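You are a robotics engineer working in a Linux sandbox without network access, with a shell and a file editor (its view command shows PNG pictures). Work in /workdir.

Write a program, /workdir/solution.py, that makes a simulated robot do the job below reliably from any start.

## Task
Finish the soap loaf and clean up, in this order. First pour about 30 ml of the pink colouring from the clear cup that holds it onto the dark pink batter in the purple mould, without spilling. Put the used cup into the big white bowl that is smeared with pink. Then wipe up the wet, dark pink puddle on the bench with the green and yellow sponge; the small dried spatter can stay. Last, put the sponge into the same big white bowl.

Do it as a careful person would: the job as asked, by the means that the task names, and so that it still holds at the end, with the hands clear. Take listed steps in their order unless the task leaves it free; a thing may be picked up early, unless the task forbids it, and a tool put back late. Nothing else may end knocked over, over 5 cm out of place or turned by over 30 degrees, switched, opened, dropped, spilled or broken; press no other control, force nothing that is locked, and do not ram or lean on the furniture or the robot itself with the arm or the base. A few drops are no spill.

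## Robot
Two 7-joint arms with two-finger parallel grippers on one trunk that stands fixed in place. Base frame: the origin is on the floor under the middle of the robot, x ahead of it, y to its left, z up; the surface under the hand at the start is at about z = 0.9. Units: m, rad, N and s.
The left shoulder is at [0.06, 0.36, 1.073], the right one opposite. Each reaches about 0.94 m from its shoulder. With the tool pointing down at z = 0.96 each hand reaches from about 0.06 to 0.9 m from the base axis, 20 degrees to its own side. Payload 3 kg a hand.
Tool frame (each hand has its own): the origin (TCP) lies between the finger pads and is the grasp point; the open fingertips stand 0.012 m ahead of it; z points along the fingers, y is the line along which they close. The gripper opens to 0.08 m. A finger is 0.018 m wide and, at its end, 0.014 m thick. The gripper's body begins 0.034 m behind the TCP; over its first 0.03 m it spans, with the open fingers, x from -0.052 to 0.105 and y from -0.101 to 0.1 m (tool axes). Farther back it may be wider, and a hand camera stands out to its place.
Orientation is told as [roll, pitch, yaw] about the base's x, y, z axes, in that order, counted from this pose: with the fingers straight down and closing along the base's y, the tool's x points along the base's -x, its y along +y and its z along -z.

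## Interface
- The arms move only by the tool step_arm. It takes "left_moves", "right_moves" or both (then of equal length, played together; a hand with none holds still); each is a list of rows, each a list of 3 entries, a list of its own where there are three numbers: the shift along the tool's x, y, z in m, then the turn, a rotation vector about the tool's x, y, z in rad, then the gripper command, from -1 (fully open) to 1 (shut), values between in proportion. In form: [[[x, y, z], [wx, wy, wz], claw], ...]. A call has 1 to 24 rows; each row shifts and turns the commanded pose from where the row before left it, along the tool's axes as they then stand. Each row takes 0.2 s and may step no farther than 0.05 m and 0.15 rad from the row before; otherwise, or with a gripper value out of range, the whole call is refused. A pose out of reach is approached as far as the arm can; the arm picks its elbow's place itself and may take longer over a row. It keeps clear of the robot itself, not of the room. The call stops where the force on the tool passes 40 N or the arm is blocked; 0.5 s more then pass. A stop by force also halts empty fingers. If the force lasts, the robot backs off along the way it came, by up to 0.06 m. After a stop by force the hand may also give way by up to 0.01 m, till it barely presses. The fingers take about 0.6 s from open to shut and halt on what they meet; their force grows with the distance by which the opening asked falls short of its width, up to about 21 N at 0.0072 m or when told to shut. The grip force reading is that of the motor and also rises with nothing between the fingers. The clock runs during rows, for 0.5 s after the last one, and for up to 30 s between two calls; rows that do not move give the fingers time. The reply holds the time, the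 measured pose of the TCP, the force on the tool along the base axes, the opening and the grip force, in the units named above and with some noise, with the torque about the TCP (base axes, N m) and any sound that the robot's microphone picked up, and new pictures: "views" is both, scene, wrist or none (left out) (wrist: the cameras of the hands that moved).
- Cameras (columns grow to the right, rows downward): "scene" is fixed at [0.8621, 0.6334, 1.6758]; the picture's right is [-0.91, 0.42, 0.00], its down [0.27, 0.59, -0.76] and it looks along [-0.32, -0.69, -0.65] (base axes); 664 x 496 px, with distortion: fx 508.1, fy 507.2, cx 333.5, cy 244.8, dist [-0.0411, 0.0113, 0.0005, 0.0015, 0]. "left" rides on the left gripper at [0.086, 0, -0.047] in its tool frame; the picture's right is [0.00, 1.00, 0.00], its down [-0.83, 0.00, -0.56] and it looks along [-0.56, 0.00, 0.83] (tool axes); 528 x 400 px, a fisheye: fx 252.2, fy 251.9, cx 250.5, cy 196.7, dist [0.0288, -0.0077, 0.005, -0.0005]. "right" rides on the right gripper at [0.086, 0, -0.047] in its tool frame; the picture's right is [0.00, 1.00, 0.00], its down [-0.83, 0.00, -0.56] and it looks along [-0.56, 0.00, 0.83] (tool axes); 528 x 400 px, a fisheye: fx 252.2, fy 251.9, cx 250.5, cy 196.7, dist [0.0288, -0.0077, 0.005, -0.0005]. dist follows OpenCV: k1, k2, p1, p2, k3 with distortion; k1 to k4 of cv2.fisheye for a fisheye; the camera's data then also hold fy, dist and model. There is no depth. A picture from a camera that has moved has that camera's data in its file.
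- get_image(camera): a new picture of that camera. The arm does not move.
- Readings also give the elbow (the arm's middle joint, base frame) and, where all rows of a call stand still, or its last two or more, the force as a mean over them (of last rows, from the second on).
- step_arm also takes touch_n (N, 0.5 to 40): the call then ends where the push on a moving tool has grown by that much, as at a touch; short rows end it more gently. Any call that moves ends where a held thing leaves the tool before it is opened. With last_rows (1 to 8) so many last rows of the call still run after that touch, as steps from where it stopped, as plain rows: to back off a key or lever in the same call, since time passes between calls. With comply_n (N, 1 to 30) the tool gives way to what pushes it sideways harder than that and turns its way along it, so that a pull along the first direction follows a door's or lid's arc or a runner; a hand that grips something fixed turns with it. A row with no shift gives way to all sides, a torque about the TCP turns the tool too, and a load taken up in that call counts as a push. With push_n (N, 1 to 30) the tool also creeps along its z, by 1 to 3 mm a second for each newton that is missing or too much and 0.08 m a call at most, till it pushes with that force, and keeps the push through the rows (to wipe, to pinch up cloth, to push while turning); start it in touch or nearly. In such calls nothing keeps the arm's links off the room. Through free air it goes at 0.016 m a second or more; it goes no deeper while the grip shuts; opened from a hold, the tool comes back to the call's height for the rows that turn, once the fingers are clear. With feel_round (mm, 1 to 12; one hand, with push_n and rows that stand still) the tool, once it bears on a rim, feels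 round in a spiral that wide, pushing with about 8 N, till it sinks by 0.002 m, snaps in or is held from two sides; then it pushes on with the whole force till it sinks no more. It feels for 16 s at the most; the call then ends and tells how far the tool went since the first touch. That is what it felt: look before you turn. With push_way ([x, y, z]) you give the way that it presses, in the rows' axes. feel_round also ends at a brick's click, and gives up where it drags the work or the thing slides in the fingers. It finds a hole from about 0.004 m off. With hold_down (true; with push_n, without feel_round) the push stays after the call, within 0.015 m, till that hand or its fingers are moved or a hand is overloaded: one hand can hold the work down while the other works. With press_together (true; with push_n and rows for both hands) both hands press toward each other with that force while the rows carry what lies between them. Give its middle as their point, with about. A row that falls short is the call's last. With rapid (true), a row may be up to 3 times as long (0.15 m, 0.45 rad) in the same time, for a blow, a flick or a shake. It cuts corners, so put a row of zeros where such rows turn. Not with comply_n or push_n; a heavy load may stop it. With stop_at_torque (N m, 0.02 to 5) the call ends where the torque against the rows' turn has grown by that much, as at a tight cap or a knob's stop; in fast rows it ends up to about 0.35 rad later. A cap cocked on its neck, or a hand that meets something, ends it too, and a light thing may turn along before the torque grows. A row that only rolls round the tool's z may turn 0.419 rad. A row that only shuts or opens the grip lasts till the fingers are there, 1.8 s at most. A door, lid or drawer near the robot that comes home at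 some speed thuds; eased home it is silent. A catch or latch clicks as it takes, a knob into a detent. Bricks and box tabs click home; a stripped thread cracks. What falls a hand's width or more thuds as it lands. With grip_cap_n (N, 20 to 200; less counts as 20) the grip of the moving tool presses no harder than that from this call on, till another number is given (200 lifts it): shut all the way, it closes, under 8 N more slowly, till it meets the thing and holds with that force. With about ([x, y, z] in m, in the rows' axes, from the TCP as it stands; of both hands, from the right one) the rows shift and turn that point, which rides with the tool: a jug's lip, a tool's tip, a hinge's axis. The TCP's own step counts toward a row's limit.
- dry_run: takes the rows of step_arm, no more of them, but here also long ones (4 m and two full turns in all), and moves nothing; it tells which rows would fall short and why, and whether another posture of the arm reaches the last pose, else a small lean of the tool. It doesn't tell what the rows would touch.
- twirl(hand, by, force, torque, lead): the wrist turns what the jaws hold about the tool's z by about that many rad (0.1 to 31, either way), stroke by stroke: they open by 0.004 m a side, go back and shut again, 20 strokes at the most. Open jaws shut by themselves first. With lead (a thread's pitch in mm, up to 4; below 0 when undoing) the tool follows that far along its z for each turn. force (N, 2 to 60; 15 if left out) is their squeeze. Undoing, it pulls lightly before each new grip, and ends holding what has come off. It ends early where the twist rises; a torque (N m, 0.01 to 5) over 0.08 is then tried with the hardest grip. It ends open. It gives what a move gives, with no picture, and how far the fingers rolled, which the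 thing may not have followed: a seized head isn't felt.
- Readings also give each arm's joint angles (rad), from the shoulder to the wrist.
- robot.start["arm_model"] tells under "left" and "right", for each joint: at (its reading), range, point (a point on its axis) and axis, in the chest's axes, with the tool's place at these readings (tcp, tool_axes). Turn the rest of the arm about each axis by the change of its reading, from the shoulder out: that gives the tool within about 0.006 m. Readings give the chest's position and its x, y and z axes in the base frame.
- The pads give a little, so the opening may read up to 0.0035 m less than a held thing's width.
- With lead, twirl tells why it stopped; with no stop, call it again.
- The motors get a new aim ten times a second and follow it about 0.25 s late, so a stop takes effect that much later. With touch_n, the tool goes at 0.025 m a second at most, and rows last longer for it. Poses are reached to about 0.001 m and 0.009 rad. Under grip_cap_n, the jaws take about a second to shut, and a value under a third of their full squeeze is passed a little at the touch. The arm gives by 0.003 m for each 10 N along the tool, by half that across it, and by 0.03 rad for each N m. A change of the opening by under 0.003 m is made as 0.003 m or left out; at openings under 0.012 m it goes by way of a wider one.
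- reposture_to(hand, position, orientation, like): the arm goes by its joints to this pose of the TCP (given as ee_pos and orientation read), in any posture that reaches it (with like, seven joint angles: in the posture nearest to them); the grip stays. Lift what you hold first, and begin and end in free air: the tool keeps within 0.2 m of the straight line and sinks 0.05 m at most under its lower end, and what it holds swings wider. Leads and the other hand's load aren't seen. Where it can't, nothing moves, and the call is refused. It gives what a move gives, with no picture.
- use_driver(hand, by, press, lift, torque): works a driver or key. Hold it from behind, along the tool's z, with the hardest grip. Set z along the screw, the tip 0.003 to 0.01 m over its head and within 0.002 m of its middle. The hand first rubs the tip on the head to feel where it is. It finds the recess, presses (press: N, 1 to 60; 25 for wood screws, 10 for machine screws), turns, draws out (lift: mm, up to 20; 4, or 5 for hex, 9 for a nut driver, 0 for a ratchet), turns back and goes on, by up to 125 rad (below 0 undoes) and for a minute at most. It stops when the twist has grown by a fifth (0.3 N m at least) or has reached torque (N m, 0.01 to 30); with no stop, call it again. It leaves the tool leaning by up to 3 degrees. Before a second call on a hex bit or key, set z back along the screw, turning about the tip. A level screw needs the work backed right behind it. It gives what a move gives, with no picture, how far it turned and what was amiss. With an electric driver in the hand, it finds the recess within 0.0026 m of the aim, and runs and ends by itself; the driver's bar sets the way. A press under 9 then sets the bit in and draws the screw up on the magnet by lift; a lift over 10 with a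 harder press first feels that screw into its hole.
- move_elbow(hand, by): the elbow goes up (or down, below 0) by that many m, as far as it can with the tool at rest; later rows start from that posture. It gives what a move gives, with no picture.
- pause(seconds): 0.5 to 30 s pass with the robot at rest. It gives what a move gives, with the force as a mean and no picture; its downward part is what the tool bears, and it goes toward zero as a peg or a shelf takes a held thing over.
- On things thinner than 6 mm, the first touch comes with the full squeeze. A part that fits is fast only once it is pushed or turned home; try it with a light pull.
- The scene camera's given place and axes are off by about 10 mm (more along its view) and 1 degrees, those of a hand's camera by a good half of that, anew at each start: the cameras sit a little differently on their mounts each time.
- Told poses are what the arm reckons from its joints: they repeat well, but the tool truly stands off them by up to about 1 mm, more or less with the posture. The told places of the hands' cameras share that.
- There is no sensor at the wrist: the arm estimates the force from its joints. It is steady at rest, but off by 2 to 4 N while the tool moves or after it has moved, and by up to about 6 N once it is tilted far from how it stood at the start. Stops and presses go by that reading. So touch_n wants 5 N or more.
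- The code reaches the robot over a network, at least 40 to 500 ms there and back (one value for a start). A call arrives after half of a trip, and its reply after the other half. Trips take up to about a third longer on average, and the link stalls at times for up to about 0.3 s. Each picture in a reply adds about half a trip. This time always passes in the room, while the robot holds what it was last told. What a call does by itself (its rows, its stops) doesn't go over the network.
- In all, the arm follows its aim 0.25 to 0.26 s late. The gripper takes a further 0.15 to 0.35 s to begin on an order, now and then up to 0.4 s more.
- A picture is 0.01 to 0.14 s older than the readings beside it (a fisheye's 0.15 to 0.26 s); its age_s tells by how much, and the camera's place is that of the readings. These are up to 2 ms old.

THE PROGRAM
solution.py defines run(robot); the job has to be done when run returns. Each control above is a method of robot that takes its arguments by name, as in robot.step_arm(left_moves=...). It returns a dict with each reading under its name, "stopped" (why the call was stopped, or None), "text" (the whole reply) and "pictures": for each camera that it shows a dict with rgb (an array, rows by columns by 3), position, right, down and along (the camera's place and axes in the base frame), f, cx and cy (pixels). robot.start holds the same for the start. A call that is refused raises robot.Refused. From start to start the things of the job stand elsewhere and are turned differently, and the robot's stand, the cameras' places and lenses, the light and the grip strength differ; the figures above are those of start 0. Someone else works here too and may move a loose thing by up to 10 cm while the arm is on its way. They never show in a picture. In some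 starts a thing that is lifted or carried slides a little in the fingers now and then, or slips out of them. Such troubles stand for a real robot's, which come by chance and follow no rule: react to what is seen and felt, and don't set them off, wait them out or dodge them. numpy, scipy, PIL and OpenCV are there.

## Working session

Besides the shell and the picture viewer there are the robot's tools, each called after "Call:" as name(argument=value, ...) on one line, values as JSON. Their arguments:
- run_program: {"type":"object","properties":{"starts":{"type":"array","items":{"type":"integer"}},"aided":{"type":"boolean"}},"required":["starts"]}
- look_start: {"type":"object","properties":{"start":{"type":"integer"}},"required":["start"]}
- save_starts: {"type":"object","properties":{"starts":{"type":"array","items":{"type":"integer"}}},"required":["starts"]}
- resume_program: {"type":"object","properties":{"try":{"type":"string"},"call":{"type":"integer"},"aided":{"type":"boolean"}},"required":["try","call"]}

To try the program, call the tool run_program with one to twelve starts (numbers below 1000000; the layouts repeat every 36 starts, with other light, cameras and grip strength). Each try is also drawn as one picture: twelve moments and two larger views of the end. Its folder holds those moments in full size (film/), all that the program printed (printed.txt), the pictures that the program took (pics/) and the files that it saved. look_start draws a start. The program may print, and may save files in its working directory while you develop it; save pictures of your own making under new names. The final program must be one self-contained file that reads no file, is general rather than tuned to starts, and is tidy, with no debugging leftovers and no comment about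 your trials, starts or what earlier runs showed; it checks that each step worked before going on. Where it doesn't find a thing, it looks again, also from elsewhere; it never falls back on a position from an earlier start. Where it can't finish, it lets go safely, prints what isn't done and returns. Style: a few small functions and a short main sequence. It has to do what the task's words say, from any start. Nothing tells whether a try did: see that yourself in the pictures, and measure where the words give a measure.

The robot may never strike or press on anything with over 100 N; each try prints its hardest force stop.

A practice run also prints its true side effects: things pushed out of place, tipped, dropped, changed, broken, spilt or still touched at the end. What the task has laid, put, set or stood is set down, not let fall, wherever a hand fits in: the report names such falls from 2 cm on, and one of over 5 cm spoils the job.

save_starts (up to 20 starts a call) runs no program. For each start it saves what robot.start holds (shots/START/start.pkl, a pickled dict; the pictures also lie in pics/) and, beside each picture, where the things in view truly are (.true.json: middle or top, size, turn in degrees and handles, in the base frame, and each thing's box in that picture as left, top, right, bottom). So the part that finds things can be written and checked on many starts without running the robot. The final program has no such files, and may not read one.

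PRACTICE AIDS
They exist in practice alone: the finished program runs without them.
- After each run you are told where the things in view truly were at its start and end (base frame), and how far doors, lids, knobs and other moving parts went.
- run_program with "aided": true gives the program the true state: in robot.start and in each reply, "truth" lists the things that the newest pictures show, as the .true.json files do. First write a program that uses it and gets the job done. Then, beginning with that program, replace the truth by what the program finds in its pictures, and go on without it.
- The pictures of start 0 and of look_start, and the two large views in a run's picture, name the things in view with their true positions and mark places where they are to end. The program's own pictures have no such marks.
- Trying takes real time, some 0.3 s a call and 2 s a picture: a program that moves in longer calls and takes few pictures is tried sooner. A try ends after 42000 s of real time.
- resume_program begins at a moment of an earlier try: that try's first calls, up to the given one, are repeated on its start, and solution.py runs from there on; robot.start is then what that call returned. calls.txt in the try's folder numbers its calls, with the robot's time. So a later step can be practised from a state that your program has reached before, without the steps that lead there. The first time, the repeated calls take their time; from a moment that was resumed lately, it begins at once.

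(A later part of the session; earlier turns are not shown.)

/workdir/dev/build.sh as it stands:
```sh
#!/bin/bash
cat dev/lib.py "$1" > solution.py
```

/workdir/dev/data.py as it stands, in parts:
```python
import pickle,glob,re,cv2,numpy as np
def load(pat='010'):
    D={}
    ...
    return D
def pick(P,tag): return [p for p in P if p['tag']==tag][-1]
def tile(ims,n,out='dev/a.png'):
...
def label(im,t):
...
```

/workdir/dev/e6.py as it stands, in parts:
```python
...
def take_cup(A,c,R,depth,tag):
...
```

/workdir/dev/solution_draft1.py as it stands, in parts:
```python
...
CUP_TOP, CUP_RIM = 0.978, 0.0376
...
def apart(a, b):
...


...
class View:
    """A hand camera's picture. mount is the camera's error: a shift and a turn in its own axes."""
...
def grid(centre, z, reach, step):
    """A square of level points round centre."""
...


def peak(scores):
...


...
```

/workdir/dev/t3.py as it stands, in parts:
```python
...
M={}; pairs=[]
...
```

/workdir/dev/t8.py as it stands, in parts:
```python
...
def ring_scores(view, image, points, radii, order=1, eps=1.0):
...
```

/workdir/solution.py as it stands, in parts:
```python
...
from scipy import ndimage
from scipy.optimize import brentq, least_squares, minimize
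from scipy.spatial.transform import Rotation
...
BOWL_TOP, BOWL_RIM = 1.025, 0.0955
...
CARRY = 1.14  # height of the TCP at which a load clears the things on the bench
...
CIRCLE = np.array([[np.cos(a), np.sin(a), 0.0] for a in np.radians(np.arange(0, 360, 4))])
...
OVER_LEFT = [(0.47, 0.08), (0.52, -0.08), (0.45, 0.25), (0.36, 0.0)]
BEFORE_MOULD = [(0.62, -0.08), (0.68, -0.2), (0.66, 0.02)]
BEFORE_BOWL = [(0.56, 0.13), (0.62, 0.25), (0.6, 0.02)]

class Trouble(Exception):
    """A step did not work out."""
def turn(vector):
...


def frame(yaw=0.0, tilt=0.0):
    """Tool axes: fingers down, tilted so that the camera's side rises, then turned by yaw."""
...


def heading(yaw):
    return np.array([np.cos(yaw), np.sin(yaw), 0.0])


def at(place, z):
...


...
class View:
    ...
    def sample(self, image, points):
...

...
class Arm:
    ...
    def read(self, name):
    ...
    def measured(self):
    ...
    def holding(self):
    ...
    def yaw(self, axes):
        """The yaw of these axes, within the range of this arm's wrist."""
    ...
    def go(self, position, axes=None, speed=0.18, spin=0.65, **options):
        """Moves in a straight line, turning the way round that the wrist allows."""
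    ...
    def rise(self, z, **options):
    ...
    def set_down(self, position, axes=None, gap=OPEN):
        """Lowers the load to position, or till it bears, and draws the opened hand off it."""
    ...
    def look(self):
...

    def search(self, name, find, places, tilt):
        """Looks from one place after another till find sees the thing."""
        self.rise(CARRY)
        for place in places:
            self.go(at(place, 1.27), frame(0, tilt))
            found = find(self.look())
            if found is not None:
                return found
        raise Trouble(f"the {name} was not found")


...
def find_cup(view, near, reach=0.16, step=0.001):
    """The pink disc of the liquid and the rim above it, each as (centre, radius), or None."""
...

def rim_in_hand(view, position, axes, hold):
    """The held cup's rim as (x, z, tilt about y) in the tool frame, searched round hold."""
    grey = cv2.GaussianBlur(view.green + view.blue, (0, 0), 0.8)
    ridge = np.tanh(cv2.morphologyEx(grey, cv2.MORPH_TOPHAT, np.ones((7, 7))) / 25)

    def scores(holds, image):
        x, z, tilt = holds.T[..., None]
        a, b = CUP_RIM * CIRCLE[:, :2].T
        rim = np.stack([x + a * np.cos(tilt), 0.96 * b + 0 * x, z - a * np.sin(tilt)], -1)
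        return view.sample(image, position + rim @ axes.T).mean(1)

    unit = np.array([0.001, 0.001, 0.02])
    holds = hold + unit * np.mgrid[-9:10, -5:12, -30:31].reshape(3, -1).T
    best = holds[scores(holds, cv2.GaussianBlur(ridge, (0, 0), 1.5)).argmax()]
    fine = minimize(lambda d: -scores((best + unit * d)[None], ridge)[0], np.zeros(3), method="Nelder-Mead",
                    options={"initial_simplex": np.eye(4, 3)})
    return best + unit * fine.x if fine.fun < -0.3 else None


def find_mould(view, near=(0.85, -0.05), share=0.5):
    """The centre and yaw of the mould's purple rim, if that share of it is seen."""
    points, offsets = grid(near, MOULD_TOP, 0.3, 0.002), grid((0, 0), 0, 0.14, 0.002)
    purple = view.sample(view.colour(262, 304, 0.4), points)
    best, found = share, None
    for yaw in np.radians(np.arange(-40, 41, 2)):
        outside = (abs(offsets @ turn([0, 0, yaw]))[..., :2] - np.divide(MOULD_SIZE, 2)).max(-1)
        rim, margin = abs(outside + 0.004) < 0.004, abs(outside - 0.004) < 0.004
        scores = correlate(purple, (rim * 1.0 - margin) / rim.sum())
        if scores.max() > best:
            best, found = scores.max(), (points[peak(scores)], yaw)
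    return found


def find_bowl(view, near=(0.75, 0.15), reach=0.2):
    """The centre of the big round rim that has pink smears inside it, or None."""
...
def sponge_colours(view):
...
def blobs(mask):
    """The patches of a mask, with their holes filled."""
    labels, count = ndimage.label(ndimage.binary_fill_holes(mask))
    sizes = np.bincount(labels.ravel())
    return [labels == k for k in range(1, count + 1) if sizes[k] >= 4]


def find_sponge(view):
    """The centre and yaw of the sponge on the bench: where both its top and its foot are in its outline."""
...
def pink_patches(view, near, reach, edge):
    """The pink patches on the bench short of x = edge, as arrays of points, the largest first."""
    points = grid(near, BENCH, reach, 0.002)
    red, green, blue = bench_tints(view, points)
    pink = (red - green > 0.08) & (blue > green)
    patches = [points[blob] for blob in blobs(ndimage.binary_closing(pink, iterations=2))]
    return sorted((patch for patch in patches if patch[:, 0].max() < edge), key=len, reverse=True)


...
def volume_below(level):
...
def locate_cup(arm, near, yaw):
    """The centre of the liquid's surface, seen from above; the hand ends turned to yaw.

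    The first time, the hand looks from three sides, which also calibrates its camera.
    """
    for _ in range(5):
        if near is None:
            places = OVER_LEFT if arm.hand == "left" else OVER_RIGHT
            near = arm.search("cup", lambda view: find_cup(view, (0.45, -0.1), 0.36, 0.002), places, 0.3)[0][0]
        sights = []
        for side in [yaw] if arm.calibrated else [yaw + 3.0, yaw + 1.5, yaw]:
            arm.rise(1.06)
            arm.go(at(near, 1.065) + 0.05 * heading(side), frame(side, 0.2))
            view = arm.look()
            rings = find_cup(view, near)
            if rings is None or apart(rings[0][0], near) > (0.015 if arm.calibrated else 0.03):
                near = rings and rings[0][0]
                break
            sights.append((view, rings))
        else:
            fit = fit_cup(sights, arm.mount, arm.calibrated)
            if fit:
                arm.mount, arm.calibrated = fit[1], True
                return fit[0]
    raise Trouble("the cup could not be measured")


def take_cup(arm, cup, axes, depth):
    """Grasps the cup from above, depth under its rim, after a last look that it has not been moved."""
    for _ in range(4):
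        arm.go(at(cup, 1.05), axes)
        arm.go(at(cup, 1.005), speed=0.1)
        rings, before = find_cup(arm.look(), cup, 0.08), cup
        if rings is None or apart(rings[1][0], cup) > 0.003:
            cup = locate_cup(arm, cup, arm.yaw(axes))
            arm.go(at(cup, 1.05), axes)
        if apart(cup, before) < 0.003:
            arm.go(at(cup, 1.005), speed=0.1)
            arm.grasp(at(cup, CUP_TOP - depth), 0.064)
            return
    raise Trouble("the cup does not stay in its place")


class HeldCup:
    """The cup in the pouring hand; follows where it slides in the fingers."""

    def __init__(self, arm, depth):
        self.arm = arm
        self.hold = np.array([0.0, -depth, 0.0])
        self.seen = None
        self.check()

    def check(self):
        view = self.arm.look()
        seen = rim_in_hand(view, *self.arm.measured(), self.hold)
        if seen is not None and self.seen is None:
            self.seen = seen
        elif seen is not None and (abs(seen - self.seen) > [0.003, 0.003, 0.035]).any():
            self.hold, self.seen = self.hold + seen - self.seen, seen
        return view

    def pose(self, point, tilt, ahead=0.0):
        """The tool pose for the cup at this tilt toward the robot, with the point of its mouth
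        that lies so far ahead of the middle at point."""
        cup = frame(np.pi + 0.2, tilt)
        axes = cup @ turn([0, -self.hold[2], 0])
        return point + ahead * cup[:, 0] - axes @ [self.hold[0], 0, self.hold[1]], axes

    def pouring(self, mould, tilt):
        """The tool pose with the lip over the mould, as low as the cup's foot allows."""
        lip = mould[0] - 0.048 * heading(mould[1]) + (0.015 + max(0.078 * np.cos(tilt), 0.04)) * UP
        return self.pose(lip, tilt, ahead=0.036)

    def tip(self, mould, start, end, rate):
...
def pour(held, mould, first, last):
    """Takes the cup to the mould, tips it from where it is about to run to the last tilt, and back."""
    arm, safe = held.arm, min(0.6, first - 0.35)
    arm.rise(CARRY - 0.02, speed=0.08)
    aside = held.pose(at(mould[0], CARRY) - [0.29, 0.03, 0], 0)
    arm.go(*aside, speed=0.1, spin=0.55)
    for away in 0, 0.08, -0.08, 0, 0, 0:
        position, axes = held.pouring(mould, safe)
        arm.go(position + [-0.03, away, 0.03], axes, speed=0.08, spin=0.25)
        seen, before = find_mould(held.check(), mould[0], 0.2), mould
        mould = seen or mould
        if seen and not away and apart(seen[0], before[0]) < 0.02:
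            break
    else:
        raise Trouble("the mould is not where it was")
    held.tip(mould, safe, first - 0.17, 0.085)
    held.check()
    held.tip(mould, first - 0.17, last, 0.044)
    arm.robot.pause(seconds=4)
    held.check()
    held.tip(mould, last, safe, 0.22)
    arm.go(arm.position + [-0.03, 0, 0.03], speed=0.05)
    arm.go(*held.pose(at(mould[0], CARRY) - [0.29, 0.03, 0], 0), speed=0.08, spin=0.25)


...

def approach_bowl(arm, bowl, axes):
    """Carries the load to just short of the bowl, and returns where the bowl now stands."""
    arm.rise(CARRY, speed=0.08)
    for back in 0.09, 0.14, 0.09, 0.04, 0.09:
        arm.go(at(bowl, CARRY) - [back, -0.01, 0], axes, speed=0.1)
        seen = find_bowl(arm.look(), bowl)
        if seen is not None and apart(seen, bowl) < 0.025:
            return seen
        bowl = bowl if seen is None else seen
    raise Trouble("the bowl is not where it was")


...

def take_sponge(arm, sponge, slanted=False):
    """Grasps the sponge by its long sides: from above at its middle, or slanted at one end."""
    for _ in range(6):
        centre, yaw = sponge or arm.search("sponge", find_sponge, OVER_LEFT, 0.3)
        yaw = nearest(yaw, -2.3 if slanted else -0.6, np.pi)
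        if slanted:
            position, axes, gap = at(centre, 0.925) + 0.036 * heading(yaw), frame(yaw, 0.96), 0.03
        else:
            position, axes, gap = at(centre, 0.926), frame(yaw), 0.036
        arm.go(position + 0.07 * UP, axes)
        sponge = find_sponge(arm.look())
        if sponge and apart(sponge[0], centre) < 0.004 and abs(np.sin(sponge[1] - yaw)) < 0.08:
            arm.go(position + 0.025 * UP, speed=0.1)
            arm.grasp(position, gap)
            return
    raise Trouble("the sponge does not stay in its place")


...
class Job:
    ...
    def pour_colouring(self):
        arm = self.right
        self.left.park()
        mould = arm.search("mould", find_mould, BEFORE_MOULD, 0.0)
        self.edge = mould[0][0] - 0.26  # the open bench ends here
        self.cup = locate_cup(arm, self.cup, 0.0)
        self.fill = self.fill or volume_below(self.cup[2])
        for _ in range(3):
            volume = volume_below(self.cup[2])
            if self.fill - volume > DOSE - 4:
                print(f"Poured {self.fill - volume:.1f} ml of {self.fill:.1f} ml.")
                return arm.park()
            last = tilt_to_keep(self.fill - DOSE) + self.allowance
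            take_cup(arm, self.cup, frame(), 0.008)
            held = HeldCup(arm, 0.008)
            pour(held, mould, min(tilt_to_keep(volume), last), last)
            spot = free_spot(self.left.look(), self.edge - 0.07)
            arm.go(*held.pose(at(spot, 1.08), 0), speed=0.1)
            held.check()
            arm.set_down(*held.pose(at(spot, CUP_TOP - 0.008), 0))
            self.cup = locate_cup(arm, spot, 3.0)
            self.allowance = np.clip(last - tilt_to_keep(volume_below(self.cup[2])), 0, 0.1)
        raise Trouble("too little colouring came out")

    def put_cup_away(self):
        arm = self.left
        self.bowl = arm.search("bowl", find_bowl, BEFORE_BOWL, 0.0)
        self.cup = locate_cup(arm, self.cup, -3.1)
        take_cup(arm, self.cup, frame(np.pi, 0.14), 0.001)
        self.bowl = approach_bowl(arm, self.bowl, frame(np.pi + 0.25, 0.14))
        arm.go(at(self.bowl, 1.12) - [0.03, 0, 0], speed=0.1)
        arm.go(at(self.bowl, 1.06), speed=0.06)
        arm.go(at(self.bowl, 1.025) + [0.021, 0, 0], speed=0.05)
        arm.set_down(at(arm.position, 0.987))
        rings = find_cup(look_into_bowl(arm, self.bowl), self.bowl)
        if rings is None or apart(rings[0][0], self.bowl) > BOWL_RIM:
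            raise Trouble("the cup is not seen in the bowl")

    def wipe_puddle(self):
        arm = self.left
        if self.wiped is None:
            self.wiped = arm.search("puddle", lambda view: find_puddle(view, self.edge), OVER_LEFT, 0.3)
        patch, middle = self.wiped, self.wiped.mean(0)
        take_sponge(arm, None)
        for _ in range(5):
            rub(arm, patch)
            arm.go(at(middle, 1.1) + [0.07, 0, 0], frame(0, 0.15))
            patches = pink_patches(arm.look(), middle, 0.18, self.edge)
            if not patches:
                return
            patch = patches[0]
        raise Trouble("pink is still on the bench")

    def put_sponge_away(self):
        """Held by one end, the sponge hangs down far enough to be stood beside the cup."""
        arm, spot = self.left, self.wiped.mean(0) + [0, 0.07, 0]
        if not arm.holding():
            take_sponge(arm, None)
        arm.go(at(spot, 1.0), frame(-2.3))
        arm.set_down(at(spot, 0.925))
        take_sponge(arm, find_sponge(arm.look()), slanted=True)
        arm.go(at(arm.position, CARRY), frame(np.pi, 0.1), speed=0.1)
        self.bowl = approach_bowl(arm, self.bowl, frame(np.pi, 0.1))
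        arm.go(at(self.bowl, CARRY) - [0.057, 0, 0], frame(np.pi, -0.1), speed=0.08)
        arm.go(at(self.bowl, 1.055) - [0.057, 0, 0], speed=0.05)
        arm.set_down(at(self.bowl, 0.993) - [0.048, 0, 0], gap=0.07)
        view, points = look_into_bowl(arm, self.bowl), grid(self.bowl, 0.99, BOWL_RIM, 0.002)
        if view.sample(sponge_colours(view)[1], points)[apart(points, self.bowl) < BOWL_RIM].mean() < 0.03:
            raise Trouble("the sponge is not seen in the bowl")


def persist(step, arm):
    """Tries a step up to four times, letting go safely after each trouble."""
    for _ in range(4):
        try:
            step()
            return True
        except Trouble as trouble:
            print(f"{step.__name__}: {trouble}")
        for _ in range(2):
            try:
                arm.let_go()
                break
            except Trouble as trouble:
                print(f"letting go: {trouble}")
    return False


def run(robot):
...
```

View /workdir/dev/a.png

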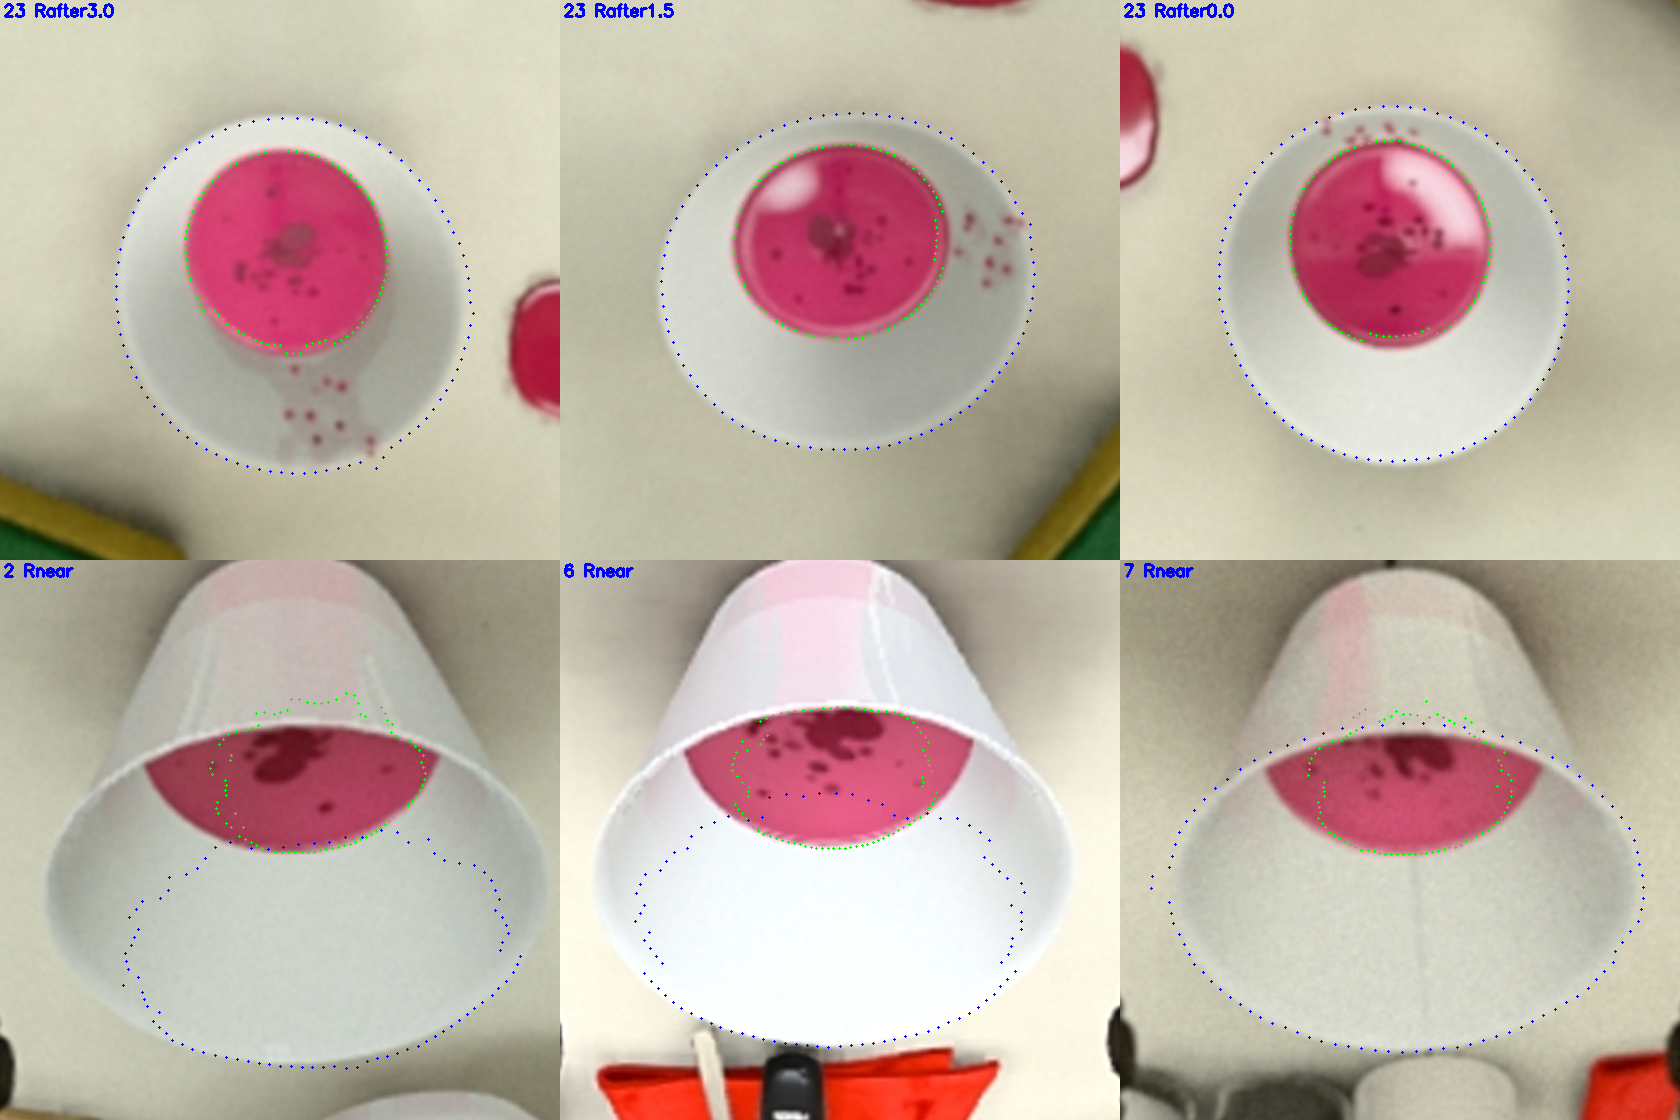

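```bash
cd /workdir; cat > dev/t15.py <<'EOF'
import sys,time; sys.path.insert(0,'dev'); sys.path.insert(0,'.')
from data import *; import solution as S; from solution import *
D=load(); D.update(load('009')); M=pickle.load(open('dev/mounts.pkl','rb'))
for s,P in D.items():
  line=f'{s}'
  for H in 'RL':
    p=pick(P,H+'near'); c=np.array([t for t in p['truth'] if t['name']=='colour cup'][0]['centre']); v=View(p,M[s,H])
    for order in 1,2:
        pts=grid(c,CUP_TOP,0.08,0.001); sc=ring_scores(v,v.blue,pts,CUP_RIM+np.array([-0.001,0,0.001]),order).max(0); b=peak(sc)
        line+=f' | {H}{order} {np.round((pts[b]-c)[:2]*1e3)} {sc[b]:.2f} {sc[apart(pts,pts[b])>0.005].max():.2f}'
  print(line)
P=D[23]
for p in P:
    t=[t for t in p['truth'] if t['name']=='colour cup']
    if 'orbit' in p['tag'] or 'after' in p['tag']: print(p['tag'],np.round(p['tcp'],3),t[0]['centre'],t[0].get('size'),t[0].get('tilt'))
print(M[23,'R'].round(4),M[23,'L'].round(4))
EOF
python dev/t15.py; python dev/t3.py
```

```text
0 | R1 [-1.  1.] 0.79 0.53 | R2 [0. 1.] 0.89 0.47 | L1 [ 0. -1.] 0.66 0.36 | L2 [3. 0.] 0.79 0.69
1 | R1 [ 1. -1.] 0.76 0.42 | R2 [2. 1.] 0.85 0.53 | L1 [-1.  1.] 0.86 0.39 | L2 [2. 1.] 0.91 0.77
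2 | R1 [0. 2.] 0.53 0.53 | R2 [3. 2.] 0.89 0.48 | L1 [0. 0.] 0.52 0.42 | L2 [-2.  1.] 0.90 0.78
5 | R1 [1. 1.] 0.75 0.44 | R2 [3. 0.] 0.84 0.45 | L1 [-1. -2.] 0.46 0.43 | L2 [ 2. -1.] 0.91 0.72
6 | R1 [-4. -2.] 0.78 0.50 | R2 [ 0. -2.] 0.85 0.41 | L1 [-1. -1.] 0.82 0.40 | L2 [2. 0.] 0.91 0.75
7 | R1 [0. 0.] 0.74 0.47 | R2 [2. 0.] 0.85 0.43 | L1 [-1.  0.] 0.69 0.44 | L2 [2. 0.] 0.90 0.71
8 | R1 [-2.  1.] 0.74 0.38 | R2 [1. 1.] 0.85 0.65 | L1 [ 0. -2.] 0.41 0.34 | L2 [3. 1.] 0.89 0.81
9 | R1 [-1.  1.] 0.80 0.40 | R2 [3. 1.] 0.88 0.51 | L1 [62. 50.] 0.40 0.39 | L2 [1. 1.] 0.88 0.63
10 | R1 [-1.  2.] 0.80 0.39 | R2 [1. 2.] 0.88 0.42 | L1 [ 0. -1.] 0.58 0.40 | L2 [ 2. -1.] 0.87 0.68
12 | R1 [-1.  2.] 0.82 0.48 | R2 [2. 3.] 0.91 0.55 | L1 [1. 0.] 0.91 0.36 | L2 [3. 0.] 0.90 0.66
13 | R1 [-2.  2.] 0.82 0.48 | R2 [0. 0.] 0.84 0.58 | L1 [ 0. -1.] 0.84 0.37 | L2 [0. 2.] 0.91 0.80
14 | R1 [-1.  1.] 0.82 0.52 | R2 [3. 2.] 0.92 0.57 | L1 [-70.  -5.] 0.41 0.40 | L2 [1. 0.] 0.88 0.67
23 | R1 [-4. -2.] 0.76 0.42 | R2 [-1. -2.] 0.85 0.45 | L1 [ 37. -51.] 0.40 0.38 | L2 [0. 2.] 0.86 0.74
Rorbit1.5 [ 0.571 -0.117  1.07 ] [0.567, -0.172, 0.939] [0.075, 0.073, 0.078] 0
Rorbit-1.5 [ 0.571 -0.227  1.07 ] [0.567, -0.172, 0.939] [0.075, 0.073, 0.078] 0
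Rorbit0.0 [ 0.622 -0.171  1.071] [0.567, -0.172, 0.939] [0.075, 0.073, 0.078] 0
Rafter3.0 [0.488 0.107 1.07 ] [0.54, 0.1, 0.939] [0.075, 0.073, 0.078] 0
Rafter1.5 [0.543 0.154 1.07 ] [0.54, 0.1, 0.939] [0.075, 0.073, 0.078] 0
Rafter0.0 [0.594 0.099 1.071] [0.54, 0.1, 0.939] [0.075, 0.073, 0.078] 0
Lorbit1.0 [0.57  0.146 1.071] [0.54, 0.1, 0.939] [0.075, 0.073, 0.078] 0
Lorbit-1.0 [0.57  0.053 1.071] [0.54, 0.1, 0.939] [0.075, 0.073, 0.078] 0
Lorbit-3.0 [0.486 0.092 1.071] [0.54, 0.1, 0.939] [0.075, 0.073, 0.078] 0
[-0.004   0.0017 -0.0095  0.0154  0.0026  0.0016] [-0.0059  0.0024 -0.0136  0.0029 -0.0036 -0.0026]
0 t65 | R [ 5 -5 -1] xy [0.8 0.9] h 30.6 near 1.0 after 23.9 | L [-5 -4  5] xy [-0.3 -0.4] h 23.7 near 1.0 V [73.1 54.2 53.6] model 55.5 t 1.1
1 t63 | R [-6 -7 -2] xy [ 1.5 -1. ] h 30.2 near 1.0 after 25.7 | L [ 2  3 -7] xy [-0.9  0.1] h 25.3 near 1.0 V [71.8 59.2 58.1] model 62.8 t 1.1
2 t70 | R [-3 -3  5] xy [0.  2.3] h 30.3 near 13.6 after 18.5 | L [-2  1 20] xy [ 0.6 -0.9] h 19.2 near 2.0 V [72.1 39.9 41.7] model 38.9 t 1.1
5 t65 | R [  3  -7 -13] xy [1.9 0.1] h 30.0 near 1.4 after 23.7 | L [1 4 4] xy [-0.3 -0.5] h 24.0 near 1.4 V [71.3 53.8 54.4] model 55.5 t 1.2
6 t70 | R [-4  0 -1] xy [-1.9 -1.5] h 30.3 near 9.1 after 18.6 | L [-2  3  4] xy [-0.5  0.3] h 18.9 near 1.4 V [72.3 40.2 40.9] model 38.9 t 1.1
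7 t65 | R [-1 -3 -4] xy [2.2 0.6] h 30.0 near 3.0 after 22.8 | L [  0  -1 -11] xy [-0.3 -0.9] h 23.2 near 1.4 V [71.2 51.2 52.2] model 55.5 t 1.2
8 t65 | R [ 1  0 -5] xy [-0.3  1.3] h 30.8 near 1.0 after 24.8 | L [-4  1 -2] xy [-0.2 -0.8] h 24.3 near 1.0 V [73.5 56.6 55.3] model 55.5 t 1.2
9 t67 | R [  5  -1 -14] xy [0.7 1.2] h 30.2 near 1.0 after 21.1 | L [-2  3 -2] xy [-0.9 -0.3] h 21.6 near 0.0 V [72.  46.8 47.9] model 48.6 t 1.2
10 t73 | R [ -1   3 -12] xy [0.4 1.6] h 30.0 near 1.0 after 15.4 | L [ 6 -5  1] xy [-0.6 -1. ] h 16.2 near 0.0 V [71.2 32.  33.9] model 30.0 t 1.2
12 t66 | R [ 6  2 16] xy [-0.3  2.1] h 30.4 near 0.0 after 23.3 | L [-2  6 -4] xy [0.2 0.1] h 22.5 near 1.4 V [72.4 52.5 50.3] model 52.0 t 1.2
13 t68 | R [-5  0 -3] xy [-0.9  1.4] h 30.4 near 0.0 after 21.0 | L [ 5  1 -6] xy [ 0.5 -1.5] h 20.8 near 1.0 V [72.4 46.5 45.9] model 45.3 t 1.3
14 t69 | R [-1  3  5] xy [1.1 1.7] h 30.0 near 1.0 after 19.4 | L [-1 -2 -5] xy [-0.5 -0.7] h 19.5 near 2.2 V [71.4 42.3 42.4] model 42.0 t 1.2
23 t68 | R [-4  2 -9] xy [-1.5 -1.8] h 30.4 near 2.0 after 12.7 | L [ -6   2 -14] xy [-0.   0.2] h 18.8 near 3.2 V [72.4 25.1 40.6] model 45.3 t 1.5
```

```bash
cd /workdir; grep -E "^(sp |wiped|laid|slant|hang|Rheld|Lheld)" runs/009_start23/printed.txt | cut -c1-200; python - <<'EOF'
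s=open('solution.py').read()
def between(a,b,new):
    global s
    i=s.index(a); j=s.index(b,i); s=s[:i]+new+s[j:]
def rep(a,b):
    global s
    assert s.count(a)==1,(a,s.count(a)); s=s.replace(a,b)
rep("from scipy.optimize import brentq, least_squares, minimize","from scipy.optimize import brentq, least_squares")
between("def rim_in_hand","def find_mould",'''def rim_is_at(view, cup):
    points = grid(cup, CUP_TOP, 0.08, 0.001)
    scores = ring_scores(view, view.blue, points, CUP_RIM + np.array([-0.001, 0, 0.001]), 2).max(0)
    return scores.max() > 0.6 and apart(points[peak(scores)], cup) < 0.005


def rim_in_hand(view, position, axes):
    """How far the held cup's rim stands behind the TCP and how it leans about the tool's y, or None."""
    grey = cv2.GaussianBlur(view.green + view.blue, (0, 0), 0.8)
    ridges = np.tanh(cv2.morphologyEx(grey, cv2.MORPH_TOPHAT, np.ones((7, 7))) / 25)
    depth, lean = np.mgrid[-0.008:0.014:0.0005, -0.5:0.5:0.005].reshape(2, -1, 1)
    x, y = CUP_RIM * CIRCLE[:, :2].T
    rim = np.broadcast_arrays(x * np.cos(lean) - depth * np.sin(lean), 0.96 * y,
                              -x * np.sin(lean) - depth * np.cos(lean))
    scores = view.sample(cv2.GaussianBlur(ridges, (0, 0), 1.5), position + np.stack(rim, -1) @ axes.T).mean(1)
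    return (depth.flat[scores.argmax()], lean.flat[scores.argmax()]) if scores.max() > 0.35 else None


''')
between("        rings, before = find_cup(arm.look(), cup, 0.08), cup","            cup = locate_cup(arm, cup, arm.yaw(axes))",'''        before = cup
        if not rim_is_at(arm.look(), cup):
''')
between("class HeldCup","    def pouring(self",'''class HeldCup:
    """The cup in the pouring hand; follows where it slides in the fingers."""

    def __init__(self, arm, depth):
        self.arm, self.depth, self.lean = arm, depth, 0.0

    def check(self):
        view = self.arm.look()
        seen = rim_in_hand(view, *self.arm.measured())
        if seen and (abs(seen[0] - self.depth) > 0.005 or abs(seen[1] - self.lean) > 0.05):
            print("The cup has slid in the fingers.")
            self.depth, self.lean = seen
        return view

    def pose(self, point, tilt, ahead=0.0):
        """The tool pose for the cup at this tilt toward the robot, with the point of its mouth
        that lies so far ahead of the middle at point."""
        cup = frame(np.pi + 0.2, tilt)
        return point + cup @ [ahead, 0, self.depth], cup @ turn([0, -self.lean, 0])

''')
rep("            held.check()\n            arm.set_down","            arm.set_down")
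rep("    held.check()\n    held.tip(mould, last, safe, 0.22)","    held.tip(mould, last, safe, 0.22)\n    held.check()")
between("def approach_bowl","def take_sponge",'''def locate_bowl(arm, near):
    """The centre of the bowl's rim and a view into it, taken from just short of it."""
    arm.rise(CARRY, speed=0.08)
    for offset in [0.07, 0, 0], [0.1, -0.02, -0.06], [0.07, 0, 0], [0.04, 0.04, -0.04], [0.07, 0, 0]:
        arm.go(at(near, 1.15) - offset, frame(np.pi, 0.35), speed=0.12, spin=0.55)
        view = arm.look()
        seen = find_bowl(view, near, 0.12)
        if seen is not None and apart(seen, near) < 0.03:
            return seen, view
        near = near if seen is None else seen
    raise Trouble("the bowl is not where it was")


def cup_in(bowl, view):
    rings = find_cup(view, bowl)
    return rings is not None and apart(rings[0][0], bowl) < BOWL_RIM


def sponge_in(bowl, view):
    points = grid(bowl, 0.99, BOWL_RIM, 0.002)
    return view.sample(sponge_colours(view)[1], points)[apart(points, bowl) < BOWL_RIM].mean() > 0.03


''')
between("    def put_cup_away(self):","    def wipe_puddle",'''    def bowl_holds(self, thing_in):
        self.bowl, view = locate_bowl(self.left, self.bowl)
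        return thing_in(self.bowl, view)

    def put_cup_away(self):
        arm = self.left
        if self.bowl is not None and self.bowl_holds(cup_in):
            return
        self.cup = locate_cup(arm, self.cup, -3.1)
        self.bowl = arm.search("bowl", find_bowl, BEFORE_BOWL, frame(np.pi, 0.45))
        take_cup(arm, self.cup, frame(np.pi, 0.14), 0.001)
        self.bowl = locate_bowl(arm, self.bowl)[0]
        arm.go(at(self.bowl, 1.12) - [0.03, 0, 0], frame(np.pi + 0.25, 0.14), speed=0.1)
        arm.go(at(self.bowl, 1.06), speed=0.06)
        arm.go(at(self.bowl, 1.025) + [0.019, 0, 0], speed=0.05)
        arm.set_down(at(arm.position, 0.987))
        arm.go(at(self.bowl, 1.12) - [0.05, -0.01, 0], speed=0.1)
        if not self.bowl_holds(cup_in):
            raise Trouble("the cup is not seen in the bowl")

''')
rep('''    def search(self, name, find, places, tilt):''','''    def search(self, name, find, places, axes):''')
rep("self.go(at(place, 1.27), frame(0, tilt))","self.go(at(place, 1.27), axes)")
rep('''            near = arm.search("cup", lambda view: find_cup(view, (0.45, -0.1), 0.36, 0.002), places, 0.3)[0][0]''','''            rings = arm.search("cup", lambda view: find_cup(view, (0.45, -0.1), 0.36, 0.002), places, SURVEY)
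            near = rings[0][0]''')
rep('find_sponge, OVER_LEFT, 0.3)','find_sponge, OVER_LEFT, SURVEY)')
rep('self.edge), OVER_LEFT, 0.3)','self.edge), OVER_LEFT, SURVEY)')
rep('BEFORE_MOULD, 0.0)','BEFORE_MOULD, frame())')
rep("BEFORE_BOWL = [(0.56, 0.13), (0.62, 0.25), (0.6, 0.02)]","BEFORE_BOWL = [(0.62, 0.15), (0.62, 0.27), (0.62, 0.03)]")
rep('''def heading(yaw):''','''SURVEY = frame(0, 0.3)  # the hand's camera looks almost straight down


def heading(yaw):''')
rep("if sizes[k] >= 4]","if sizes[k] >= 15]")
rep("red - green > 0.08","red - green > 0.06")
rep("pink_patches(arm.look(), middle, 0.18, self.edge)","pink_patches(arm.look(), middle, 0.16, self.edge)")
between('''        if not arm.holding():
            take_sponge(arm, None)''',"def persist",'''        if not arm.holding():
            if self.bowl_holds(sponge_in):
                return
            take_sponge(arm, None)
        arm.go(at(spot, 1.0), frame(-2.3))
        arm.set_down(at(spot, 0.925))
        take_sponge(arm, find_sponge(arm.look()), slanted=True)
        arm.go(at(arm.position, CARRY), frame(np.pi, 0.35), speed=0.1)
        self.bowl = locate_bowl(arm, self.bowl)[0]
        arm.go(at(self.bowl, CARRY) - [0.059, 0, 0], frame(np.pi, -0.1), speed=0.08)
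        arm.go(at(self.bowl, 1.055) - [0.059, 0, 0], speed=0.05)
        arm.set_down(at(self.bowl, 0.993) - [0.05, 0, 0], gap=0.07)
        if not self.bowl_holds(sponge_in):
            raise Trouble("the sponge is not seen in the bowl")


''')
rep('''        self.fill = self.fill or volume_below(self.cup[2])
        for _ in range(3):
            volume = volume_below(self.cup[2])
''','''        self.fill = self.fill or volume_below(self.cup[2])
        for _ in range(3):
            volume = volume_below(self.cup[2])
''')
open('solution.py','w').write(s)
EOF
python -m pyflakes solution.py 2>&1 | head; sed -n '/^def job/,$p' dev/e6.py | sed -n '30,80p'
```

```text
Rheld 29.4 ([0.567, -0.172, 0.939], 0, [-0.0005, 0.0001, 0.0306]) gap 0.0634 35.8 q [0.134, 0.11, 0.223, 2.213, -0.033, 0.824, 0.382]
Lheld 133.5 ([0.54, 0.099, 0.939], 0, [-0.0059, 0.0003, 0.0393]) gap 0.0616 40.5 q [0.168, 0.065, 0.342, 2.285, -0.141, 0.675, -2.527]
sp near 172.1 ([0.439, 0.202, 0.916], None, [0.0016, 0.0002, 0.0688]) gap 0.0799 0.2 q [0.339, -0.29, 0.065, 2.628, 0.019, 0.805, -1.772]
sp lifted 179.7 ([0.439, 0.201, 0.977], None, [0.0006, 0.0002, 0.0128]) gap 0.0382 7.3 q [0.34, -0.298, 0.061, 2.621, 0.019, 0.819, -1.772]
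wiped0 197.0 ([0.557, -0.002, 1.066], None, [0.0011, 0.0003, 0.0137]) gap 0.0382 7.4 q [0.344, 0.265, 0.3, 1.695, -0.021, 1.278, 0.642]
wiped1 213.6 ([0.556, -0.002, 1.066], None, [0.0016, 0.0004, 0.014]) gap 0.0378 6.8 q [0.319, 0.264, 0.33, 1.7, -0.031, 1.272, 0.654]
wiped2 230.3 ([0.556, -0.003, 1.067], None, [0.0012, 0.0002, 0.0132]) gap 0.0378 7.1 q [0.332, 0.264, 0.314, 1.698, -0.024, 1.272, 0.651]
laid 238.4 ([0.53, 0.1, 0.916], None, [0.0006, 0.0001, 0.1143]) gap 0.0799 0.0 q [0.215, 0.016, 0.293, 2.161, -0.009, 0.969, 0.016]
slant 251.2 ([0.53, 0.1, 0.916], None, [-0.0356, -0.0001, 0.0697]) gap 0.0799 0.1 q [1.824, -0.752, -1.468, 2.595, -2.407, 0.522, -1.356]
hang 262.1 ([0.504, 0.117, 1.101], None, [0.0104, -0.0012, 0.0386]) gap 0.0317 6.1 q [1.953, -0.538, -1.23, 1.997, -0.44, 1.44, -2.264]
sp over 265.7 ([0.746, 0.172, 1.096], None, [0.0104, 0.0004, 0.039]) gap 0.0317 6.6 q [2.848, -0.876, -2.002, 0.953, -0.726, 1.766, -2.581]
sp in 273.1 ([0.753, 0.172, 0.952], None, [0.009, -0.0004, 0.0389]) gap 0.0317 6.8 q [2.738, -0.977, -2.037, 1.251, -0.796, 1.473, -2.51]
sp free 275.8 ([0.754, 0.172, 0.952], None, [0.0099, -0.0004, 0.0387]) gap 0.0698 0.1 q [2.737, -0.976, -2.035, 1.253, -0.798, 1.471, -2.508]
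python3.13: No module named pyflakes
    L.go(at(c,1.15),frame(np.pi,0.14))
    take_cup(L,c,frame(np.pi,0.14),0.0,'L')
    L.go(at(b,1.12)-[0.05,-0.01,0],frame(np.pi+0.25,0.14),speed=0.1); snap(L,'overbowl',CUP)
    L.go(at(b,1.06),speed=0.06); L.go(at(b,1.025)+[0.021,0,0],speed=0.05); L.go(at(L.p,0.985),speed=0.015,touch_n=5); print('z',L.p[2]); L.grip(0.08)
    L.go(at(L.p,1.03),speed=0.05); L.go(at(b,1.12)-[0.06,-0.02,0],speed=0.1); L.go(at(b,1.17)-[0.1,-0.02,0],frame(np.pi,0.45)); snap(L,'cupin',CUP)
    L.go([0.45,0.05,1.28],frame(0,0.4)); s=snap(L,'Lsurvey2','sponge')
    L.go(at(pud,1.1)+[0.03,0,0],frame(0,0.2)); snap(L,'puddle')
    for k in range(3):
        for j in range(3):
            a=(sponge_yaw()+np.pi/2+0.6)%np.pi-np.pi/2-0.6
            L.go(at(s,1.06),frame(a)); L.go(at(s,0.985)); s2=snap(L,'sp near','sponge')
            if np.linalg.norm(s2-s)<0.003: break
            s=s2; print('MOVED')
        L.go(at(s,0.926),speed=0.05,touch_n=8); L.grip(0.036)
        why=L.go(at(s,0.99),speed=0.08); snap(L,'sp lifted','sponge')
        if L.read('gripper_force')>3: break
        L.grip(0.08); L.go(at(s,1.1)); s=snap(L,'sp slipped','sponge')
    for k,(a,z) in enumerate(((0.08,-0.06),(-0.13,0.07),(0.13,-0.07))):
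        L.go(at(pud,0.96)+[0,a,0],frame(0)); L.go(at(L.p,0.9225),speed=0.05); f=L.read('force')
        L.go(at(pud,0.9225)+[0,z,0],speed=0.025); print('F',f,L.read('force')); L.go(at(L.p,0.96),speed=0.05)
        L.go(at(pud,1.08)+[0.06,0,0],frame(0,0.1)); snap(L,f'wiped{k}','sponge')
    lay=np.array([m[0]-0.36,0.1])
    L.go(at(lay,0.99),frame(-0.5)); L.go(at(lay,0.926),speed=0.05); L.grip(0.08); L.go(at(lay,1.03)); s=snap(L,'laid','sponge')
    a=(sponge_yaw()+np.pi/2)%np.pi-np.pi/2; g=at(s,0.925)-0.036*heading(a); F=frame(np.pi+a,np.radians(55))
    L.go(at(g,1.05),frame(np.pi+a)); L.go(g+0.06*UP,F); snap(L,'slant','sponge'); L.go(g,speed=0.04,touch_n=6); L.grip(0.03)
    L.go(g+0.06*UP,speed=0.06); L.go(at(g,1.14),frame(np.pi,-0.1),speed=0.1); snap(L,'hang','sponge')
    L.go(at(b,1.135)-[0.055,0,0],speed=0.1); snap(L,'sp over','sponge')
    L.go(at(b,1.06)-[0.055,0,0],speed=0.05); L.go(at(b,1.02)-[0.05,0,0],speed=0.04); L.go(at(b,0.99)-[0.045,0,0],speed=0.015,touch_n=5); print('z',L.p[2]); snap(L,'sp in','sponge'); print(KNOWN['sponge'])
    L.grip(0.07); snap(L,'sp free','sponge'); print(KNOWN['sponge']); L.go(at(L.p,1.08),speed=0.05); L.go(at(b,1.17)-[0.1,-0.02,0],frame(np.pi,0.45)); snap(L,'end','sponge'); print(KNOWN['sponge'],KNOWN[CUP],KNOWN['batter bowl'])
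```

```bash
cd /workdir; sed -i 's/at(self.bowl, 1.025) + \[0.019, 0, 0\]/at(self.bowl, 1.025) + [0.021, 0, 0]/; s/\[0.059, 0, 0\]/[0.057, 0, 0]/g; s/at(self.bowl, 0.993) - \[0.05, 0, 0\]/at(self.bowl, 0.993) - [0.048, 0, 0]/' solution.py
cat > dev/mock.py <<'EOF'
# flow check with a kinematic stand-in and canned finders
import sys,pickle; sys.path.insert(0,'dev'); sys.path.insert(0,'.')
import numpy as np, solution as S
from scipy.spatial.transform import Rotation as Ro
from data import *
P=load('009')[23]; pic=pick(P,'puddle')
class R:
    class Refused(Exception): pass
    def __init__(s):
        s.p={'left':np.array([.467,.13,1.322]),'right':np.array([.62,-.3,1.29])}; s.R={h:S.frame() for h in s.p}; s.g={h:-1 for h in s.p}; s.t=0; s.n=0; s.pics=0; s.start=s.rd()
    def rd(s):
        d={'stopped':None,'pictures':{h:pic for h in s.p}}; s.n+=1
        for h in s.p:
            d[h+'_ee_pos']=s.p[h].tolist(); d[h+'_orientation']=Ro.from_matrix(s.R[h]@S.frame()).as_euler('xyz').tolist(); d[h+'_gripper_force']=10*(s.g[h]>-0.7); d[h+'_finger_gap']=0.04*(1-s.g[h])
        return d
    def step_arm(s,left_moves=None,right_moves=None,views=None,**k):
        h='left' if left_moves else 'right'; rows=left_moves or right_moves; assert 1<=len(rows)<=24
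        for a,w,g in rows:
            assert np.linalg.norm(a)<=0.05 and np.linalg.norm(w)<=0.15 and -1<=g<=1,(a,w,g)
            s.p[h]=s.p[h]+s.R[h]@a; s.R[h]=s.R[h]@S.turn(w); s.g[h]=g; s.t+=max(0.2,np.linalg.norm(a)/0.025 if 'touch_n' in k else 0)
        s.t+=0.5
        if '-v' in sys.argv: print('%.0f'%s.t,h,s.p[h].round(3),np.round(Ro.from_matrix(s.R[h]@S.frame()).as_euler('xyz'),2),round(g,2),k)
        return s.rd()
    def pause(s,seconds): s.t+=seconds; return s.rd()
    def get_image(s,camera): s.pics+=1; return s.rd()
cup=np.array([.5,-.1,.9302]); lv=iter([.9302,.9195,.9195,.9195]); last=[None]
S.find_mould=lambda v,*a:(np.array([.85,-.05,.98]),-0.07)
S.find_bowl=lambda v,*a:np.array([.75,.14,1.025])
def fc(v,near,*a): last[0]=near; return [(S.at(near,.927),.03),(S.at(near,.978),.037)]
S.find_cup=fc; S.fit_cup=lambda s,m,c:(S.at(last[0],next(lv)),m); S.rim_is_at=lambda *a:True
S.find_sponge=lambda v:(np.array([.4,.1,0]),0.5); S.sponge_in=lambda *a:True
pp=S.pink_patches; S.find_puddle=lambda v,e:pp(v,(.45,0),.3,e)[0]; S.pink_patches=lambda *a:[]; S.rim_in_hand=lambda *a:None
r=R(); S.run(r); print(r.t,r.n,r.pics)
EOF
python dev/mock.py
```

```text
Poured 29.4 ml of 71.9 ml.
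Done.
213.91999999999757 150 26
```

Call:
run_program(starts=[40,51])

```text
start 40: the program ran to its end; ended at 286 s after 149 calls; force stops 0; side effects: none; picture: runs/011_start40/film.png
truly, at the start (base frame, m): colour cup middle [0.475, -0.233, 0.939], turned 139.0 degrees; purple soap mould middle [0.843, 0.033, 0.943], turned -94.0 degrees; batter bowl middle [0.747, 0.239, 0.962], turned -96.0 degrees; sponge middle [0.299, 0.092, 0.916]; bottle cap middle [0.761, -0.205, 1.057], turned 0.0 degrees; jar lid middle [0.664, -0.235, 0.983], turned -90.0 degrees; jar lid middle [0.675, -0.299, 1.009], turned -90.0 degrees; jar lid middle [0.676, -0.298, 0.973], turned 80.0 degrees; sugar jar middle [0.664, -0.235, 0.943], turned -90.0 degrees; jar lid middle [0.731, -0.313, 0.993], turned -88.0 degrees; lotion base bottle middle [0.761, -0.205, 0.981], turned 0.0 degrees; jar lid middle [0.73, -0.257, 0.951], turned -162.0 degrees; bottle cap middle [0.691, -0.469, 1.093], turned -60.0 degrees; jar lid middle [0.677, -0.367, 0.973], turned -125.0 degrees; batter scoop middle [0.728, -0.099, 0.914], turned -1.0 degrees; umber oxide jar middle [0.676, -0.298, 0.938], turned 80.0 degrees
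truly, at the end (base frame, m): colour cup middle [0.769, 0.221, 0.943], turned -15.0 degrees; purple soap mould middle [0.843, 0.033, 0.943], turned -94.0 degrees; batter bowl middle [0.747, 0.239, 0.962], turned -96.0 degrees; sponge middle [0.702, 0.216, 0.952]; jar lid middle [0.838, 0.35, 1.047], turned -120.0 degrees; blender shaft middle [0.92, 0.267, 1.06], turned 168.0 degrees; blender button middle [0.688, 0.395, 0.953], slid to -0.0 (shut 0.0, open 0.002); brown measuring spoon middle [0.711, 0.35, 0.908], turned -154.0 degrees; soy wax jar middle [0.838, 0.35, 0.976], turned -120.0 degrees; steel measuring spoon middle [0.699, 0.362, 0.906], turned -167.0 degrees; stick blender middle [0.649, 0.401, 0.925], turned 79.0 degrees; recipe note middle [0.95, 0.362, 1.101], its own corners [[0.912, 0.398, 1.1], [0.904, 0.337, 1.099], [0.988, 0.325, 1.1], [0.996, 0.387, 1.1]], 100% lying open; steel swirl stick middle [0.974, 0.237, 1.004], turned 97.0 degrees; jar lid middle [0.956, 0.378, 1.092], turned -120.0 degrees; brown spatula middle [0.985, 0.249, 1.015], turned 104.0 degrees; whisk middle [0.96, 0.247, 1.019], turned 96.0 degrees
truly, parts that move: mister head slides from 0 (shut) to 7 (open) mm: -0 at the start, -0 to -0 on the way, -0 at the end; scoop release wire turns from 0 (shut) to 2 (open) degrees: -0 at the start, -0 to -0 on the way, -0 at the end; pump head slides from 0 (shut) to 7 (open) mm: -0 at the start, -0 to -0 on the way, -0 at the end; thermometer button slides from 0 (shut) to 2 (open) mm: -0 at the start, -0 to -0 on the way, -0 at the end; blender button slides from 0 (shut) to 2 (open) mm: -0 at the start, -0 to -0 on the way, -0 at the end
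Poured 27.7 ml of 73.4 ml.
Done.

start 51: the program ran to its end; ended at 285 s after 150 calls; force stops 0; side effects: none; picture: runs/011_start51/film.png
truly, at the start (base frame, m): colour cup middle [0.403, -0.188, 0.939], turned 28.0 degrees; purple soap mould middle [0.843, -0.067, 0.943], turned -94.0 degrees; batter bowl middle [0.747, 0.139, 0.962], turned -96.0 degrees; sponge middle [0.294, -0.064, 0.916]; jar lid middle [0.838, 0.25, 1.047], turned -120.0 degrees; blender button middle [0.688, 0.295, 0.953], slid to -0.0 (shut 0.0, open 0.002); jar lid middle [0.675, -0.399, 1.009], turned -90.0 degrees; jar lid middle [0.664, -0.335, 0.983], turned -90.0 degrees; bottle cap middle [0.761, -0.305, 1.057], turned 0.0 degrees; blender shaft middle [0.92, 0.168, 1.06], turned 168.0 degrees; stick blender middle [0.649, 0.302, 0.925], turned 79.0 degrees; gold mica jar middle [0.675, -0.399, 0.995], turned -90.0 degrees; brown measuring spoon middle [0.711, 0.25, 0.908], turned -154.0 degrees; jar lid middle [0.676, -0.398, 0.973], turned 80.0 degrees; steel measuring spoon middle [0.699, 0.262, 0.906], turned -167.0 degrees; recipe note middle [0.95, 0.262, 1.101], its own corners [[0.912, 0.299, 1.1], [0.904, 0.237, 1.099], [0.988, 0.225, 1.1], [0.996, 0.287, 1.1]], 100% lying open
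truly, at the end (base frame, m): colour cup middle [0.777, 0.122, 0.943], turned -127.0 degrees; purple soap mould middle [0.843, -0.067, 0.943], turned -94.0 degrees; batter bowl middle [0.755, 0.139, 0.962], turned -96.0 degrees; sponge middle [0.706, 0.121, 0.953]; jar lid middle [0.838, 0.25, 1.047], turned -120.0 degrees; blender shaft middle [0.92, 0.168, 1.06], turned 168.0 degrees; blender button middle [0.688, 0.295, 0.953], slid to -0.0 (shut 0.0, open 0.002); brown measuring spoon middle [0.711, 0.25, 0.908], turned -154.0 degrees; soy wax jar middle [0.838, 0.25, 0.976], turned -120.0 degrees; steel measuring spoon middle [0.699, 0.262, 0.906], turned -167.0 degrees; stick blender middle [0.649, 0.302, 0.925], turned 79.0 degrees; recipe note middle [0.95, 0.262, 1.101], its own corners [[0.912, 0.299, 1.1], [0.904, 0.237, 1.099], [0.988, 0.225, 1.1], [0.996, 0.287, 1.1]], 100% lying open; steel swirl stick middle [0.974, 0.137, 1.004], turned 97.0 degrees; jar lid middle [0.956, 0.278, 1.092], turned -120.0 degrees; brown spatula middle [0.985, 0.149, 1.015], turned 104.0 degrees; whisk middle [0.96, 0.147, 1.019], turned 96.0 degrees
truly, parts that move: blender button slides from 0 (shut) to 2 (open) mm: -0 at the start, -0 to -0 on the way, -0 at the end; mister head slides from 0 (shut) to 7 (open) mm: -0 at the start, -0 to -0 on the way, -0 at the end; scoop release wire turns from 0 (shut) to 2 (open) degrees: -0 at the start, -0 to -0 on the way, -0 at the end; pump head slides from 0 (shut) to 7 (open) mm: -0 at the start, -0 to -0 on the way, -0 at the end; thermometer button slides from 0 (shut) to 2 (open) mm: -0 at the start, -0 to -0 on the way, -0 at the end
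Poured 27.4 ml of 73.4 ml.
Done.
```

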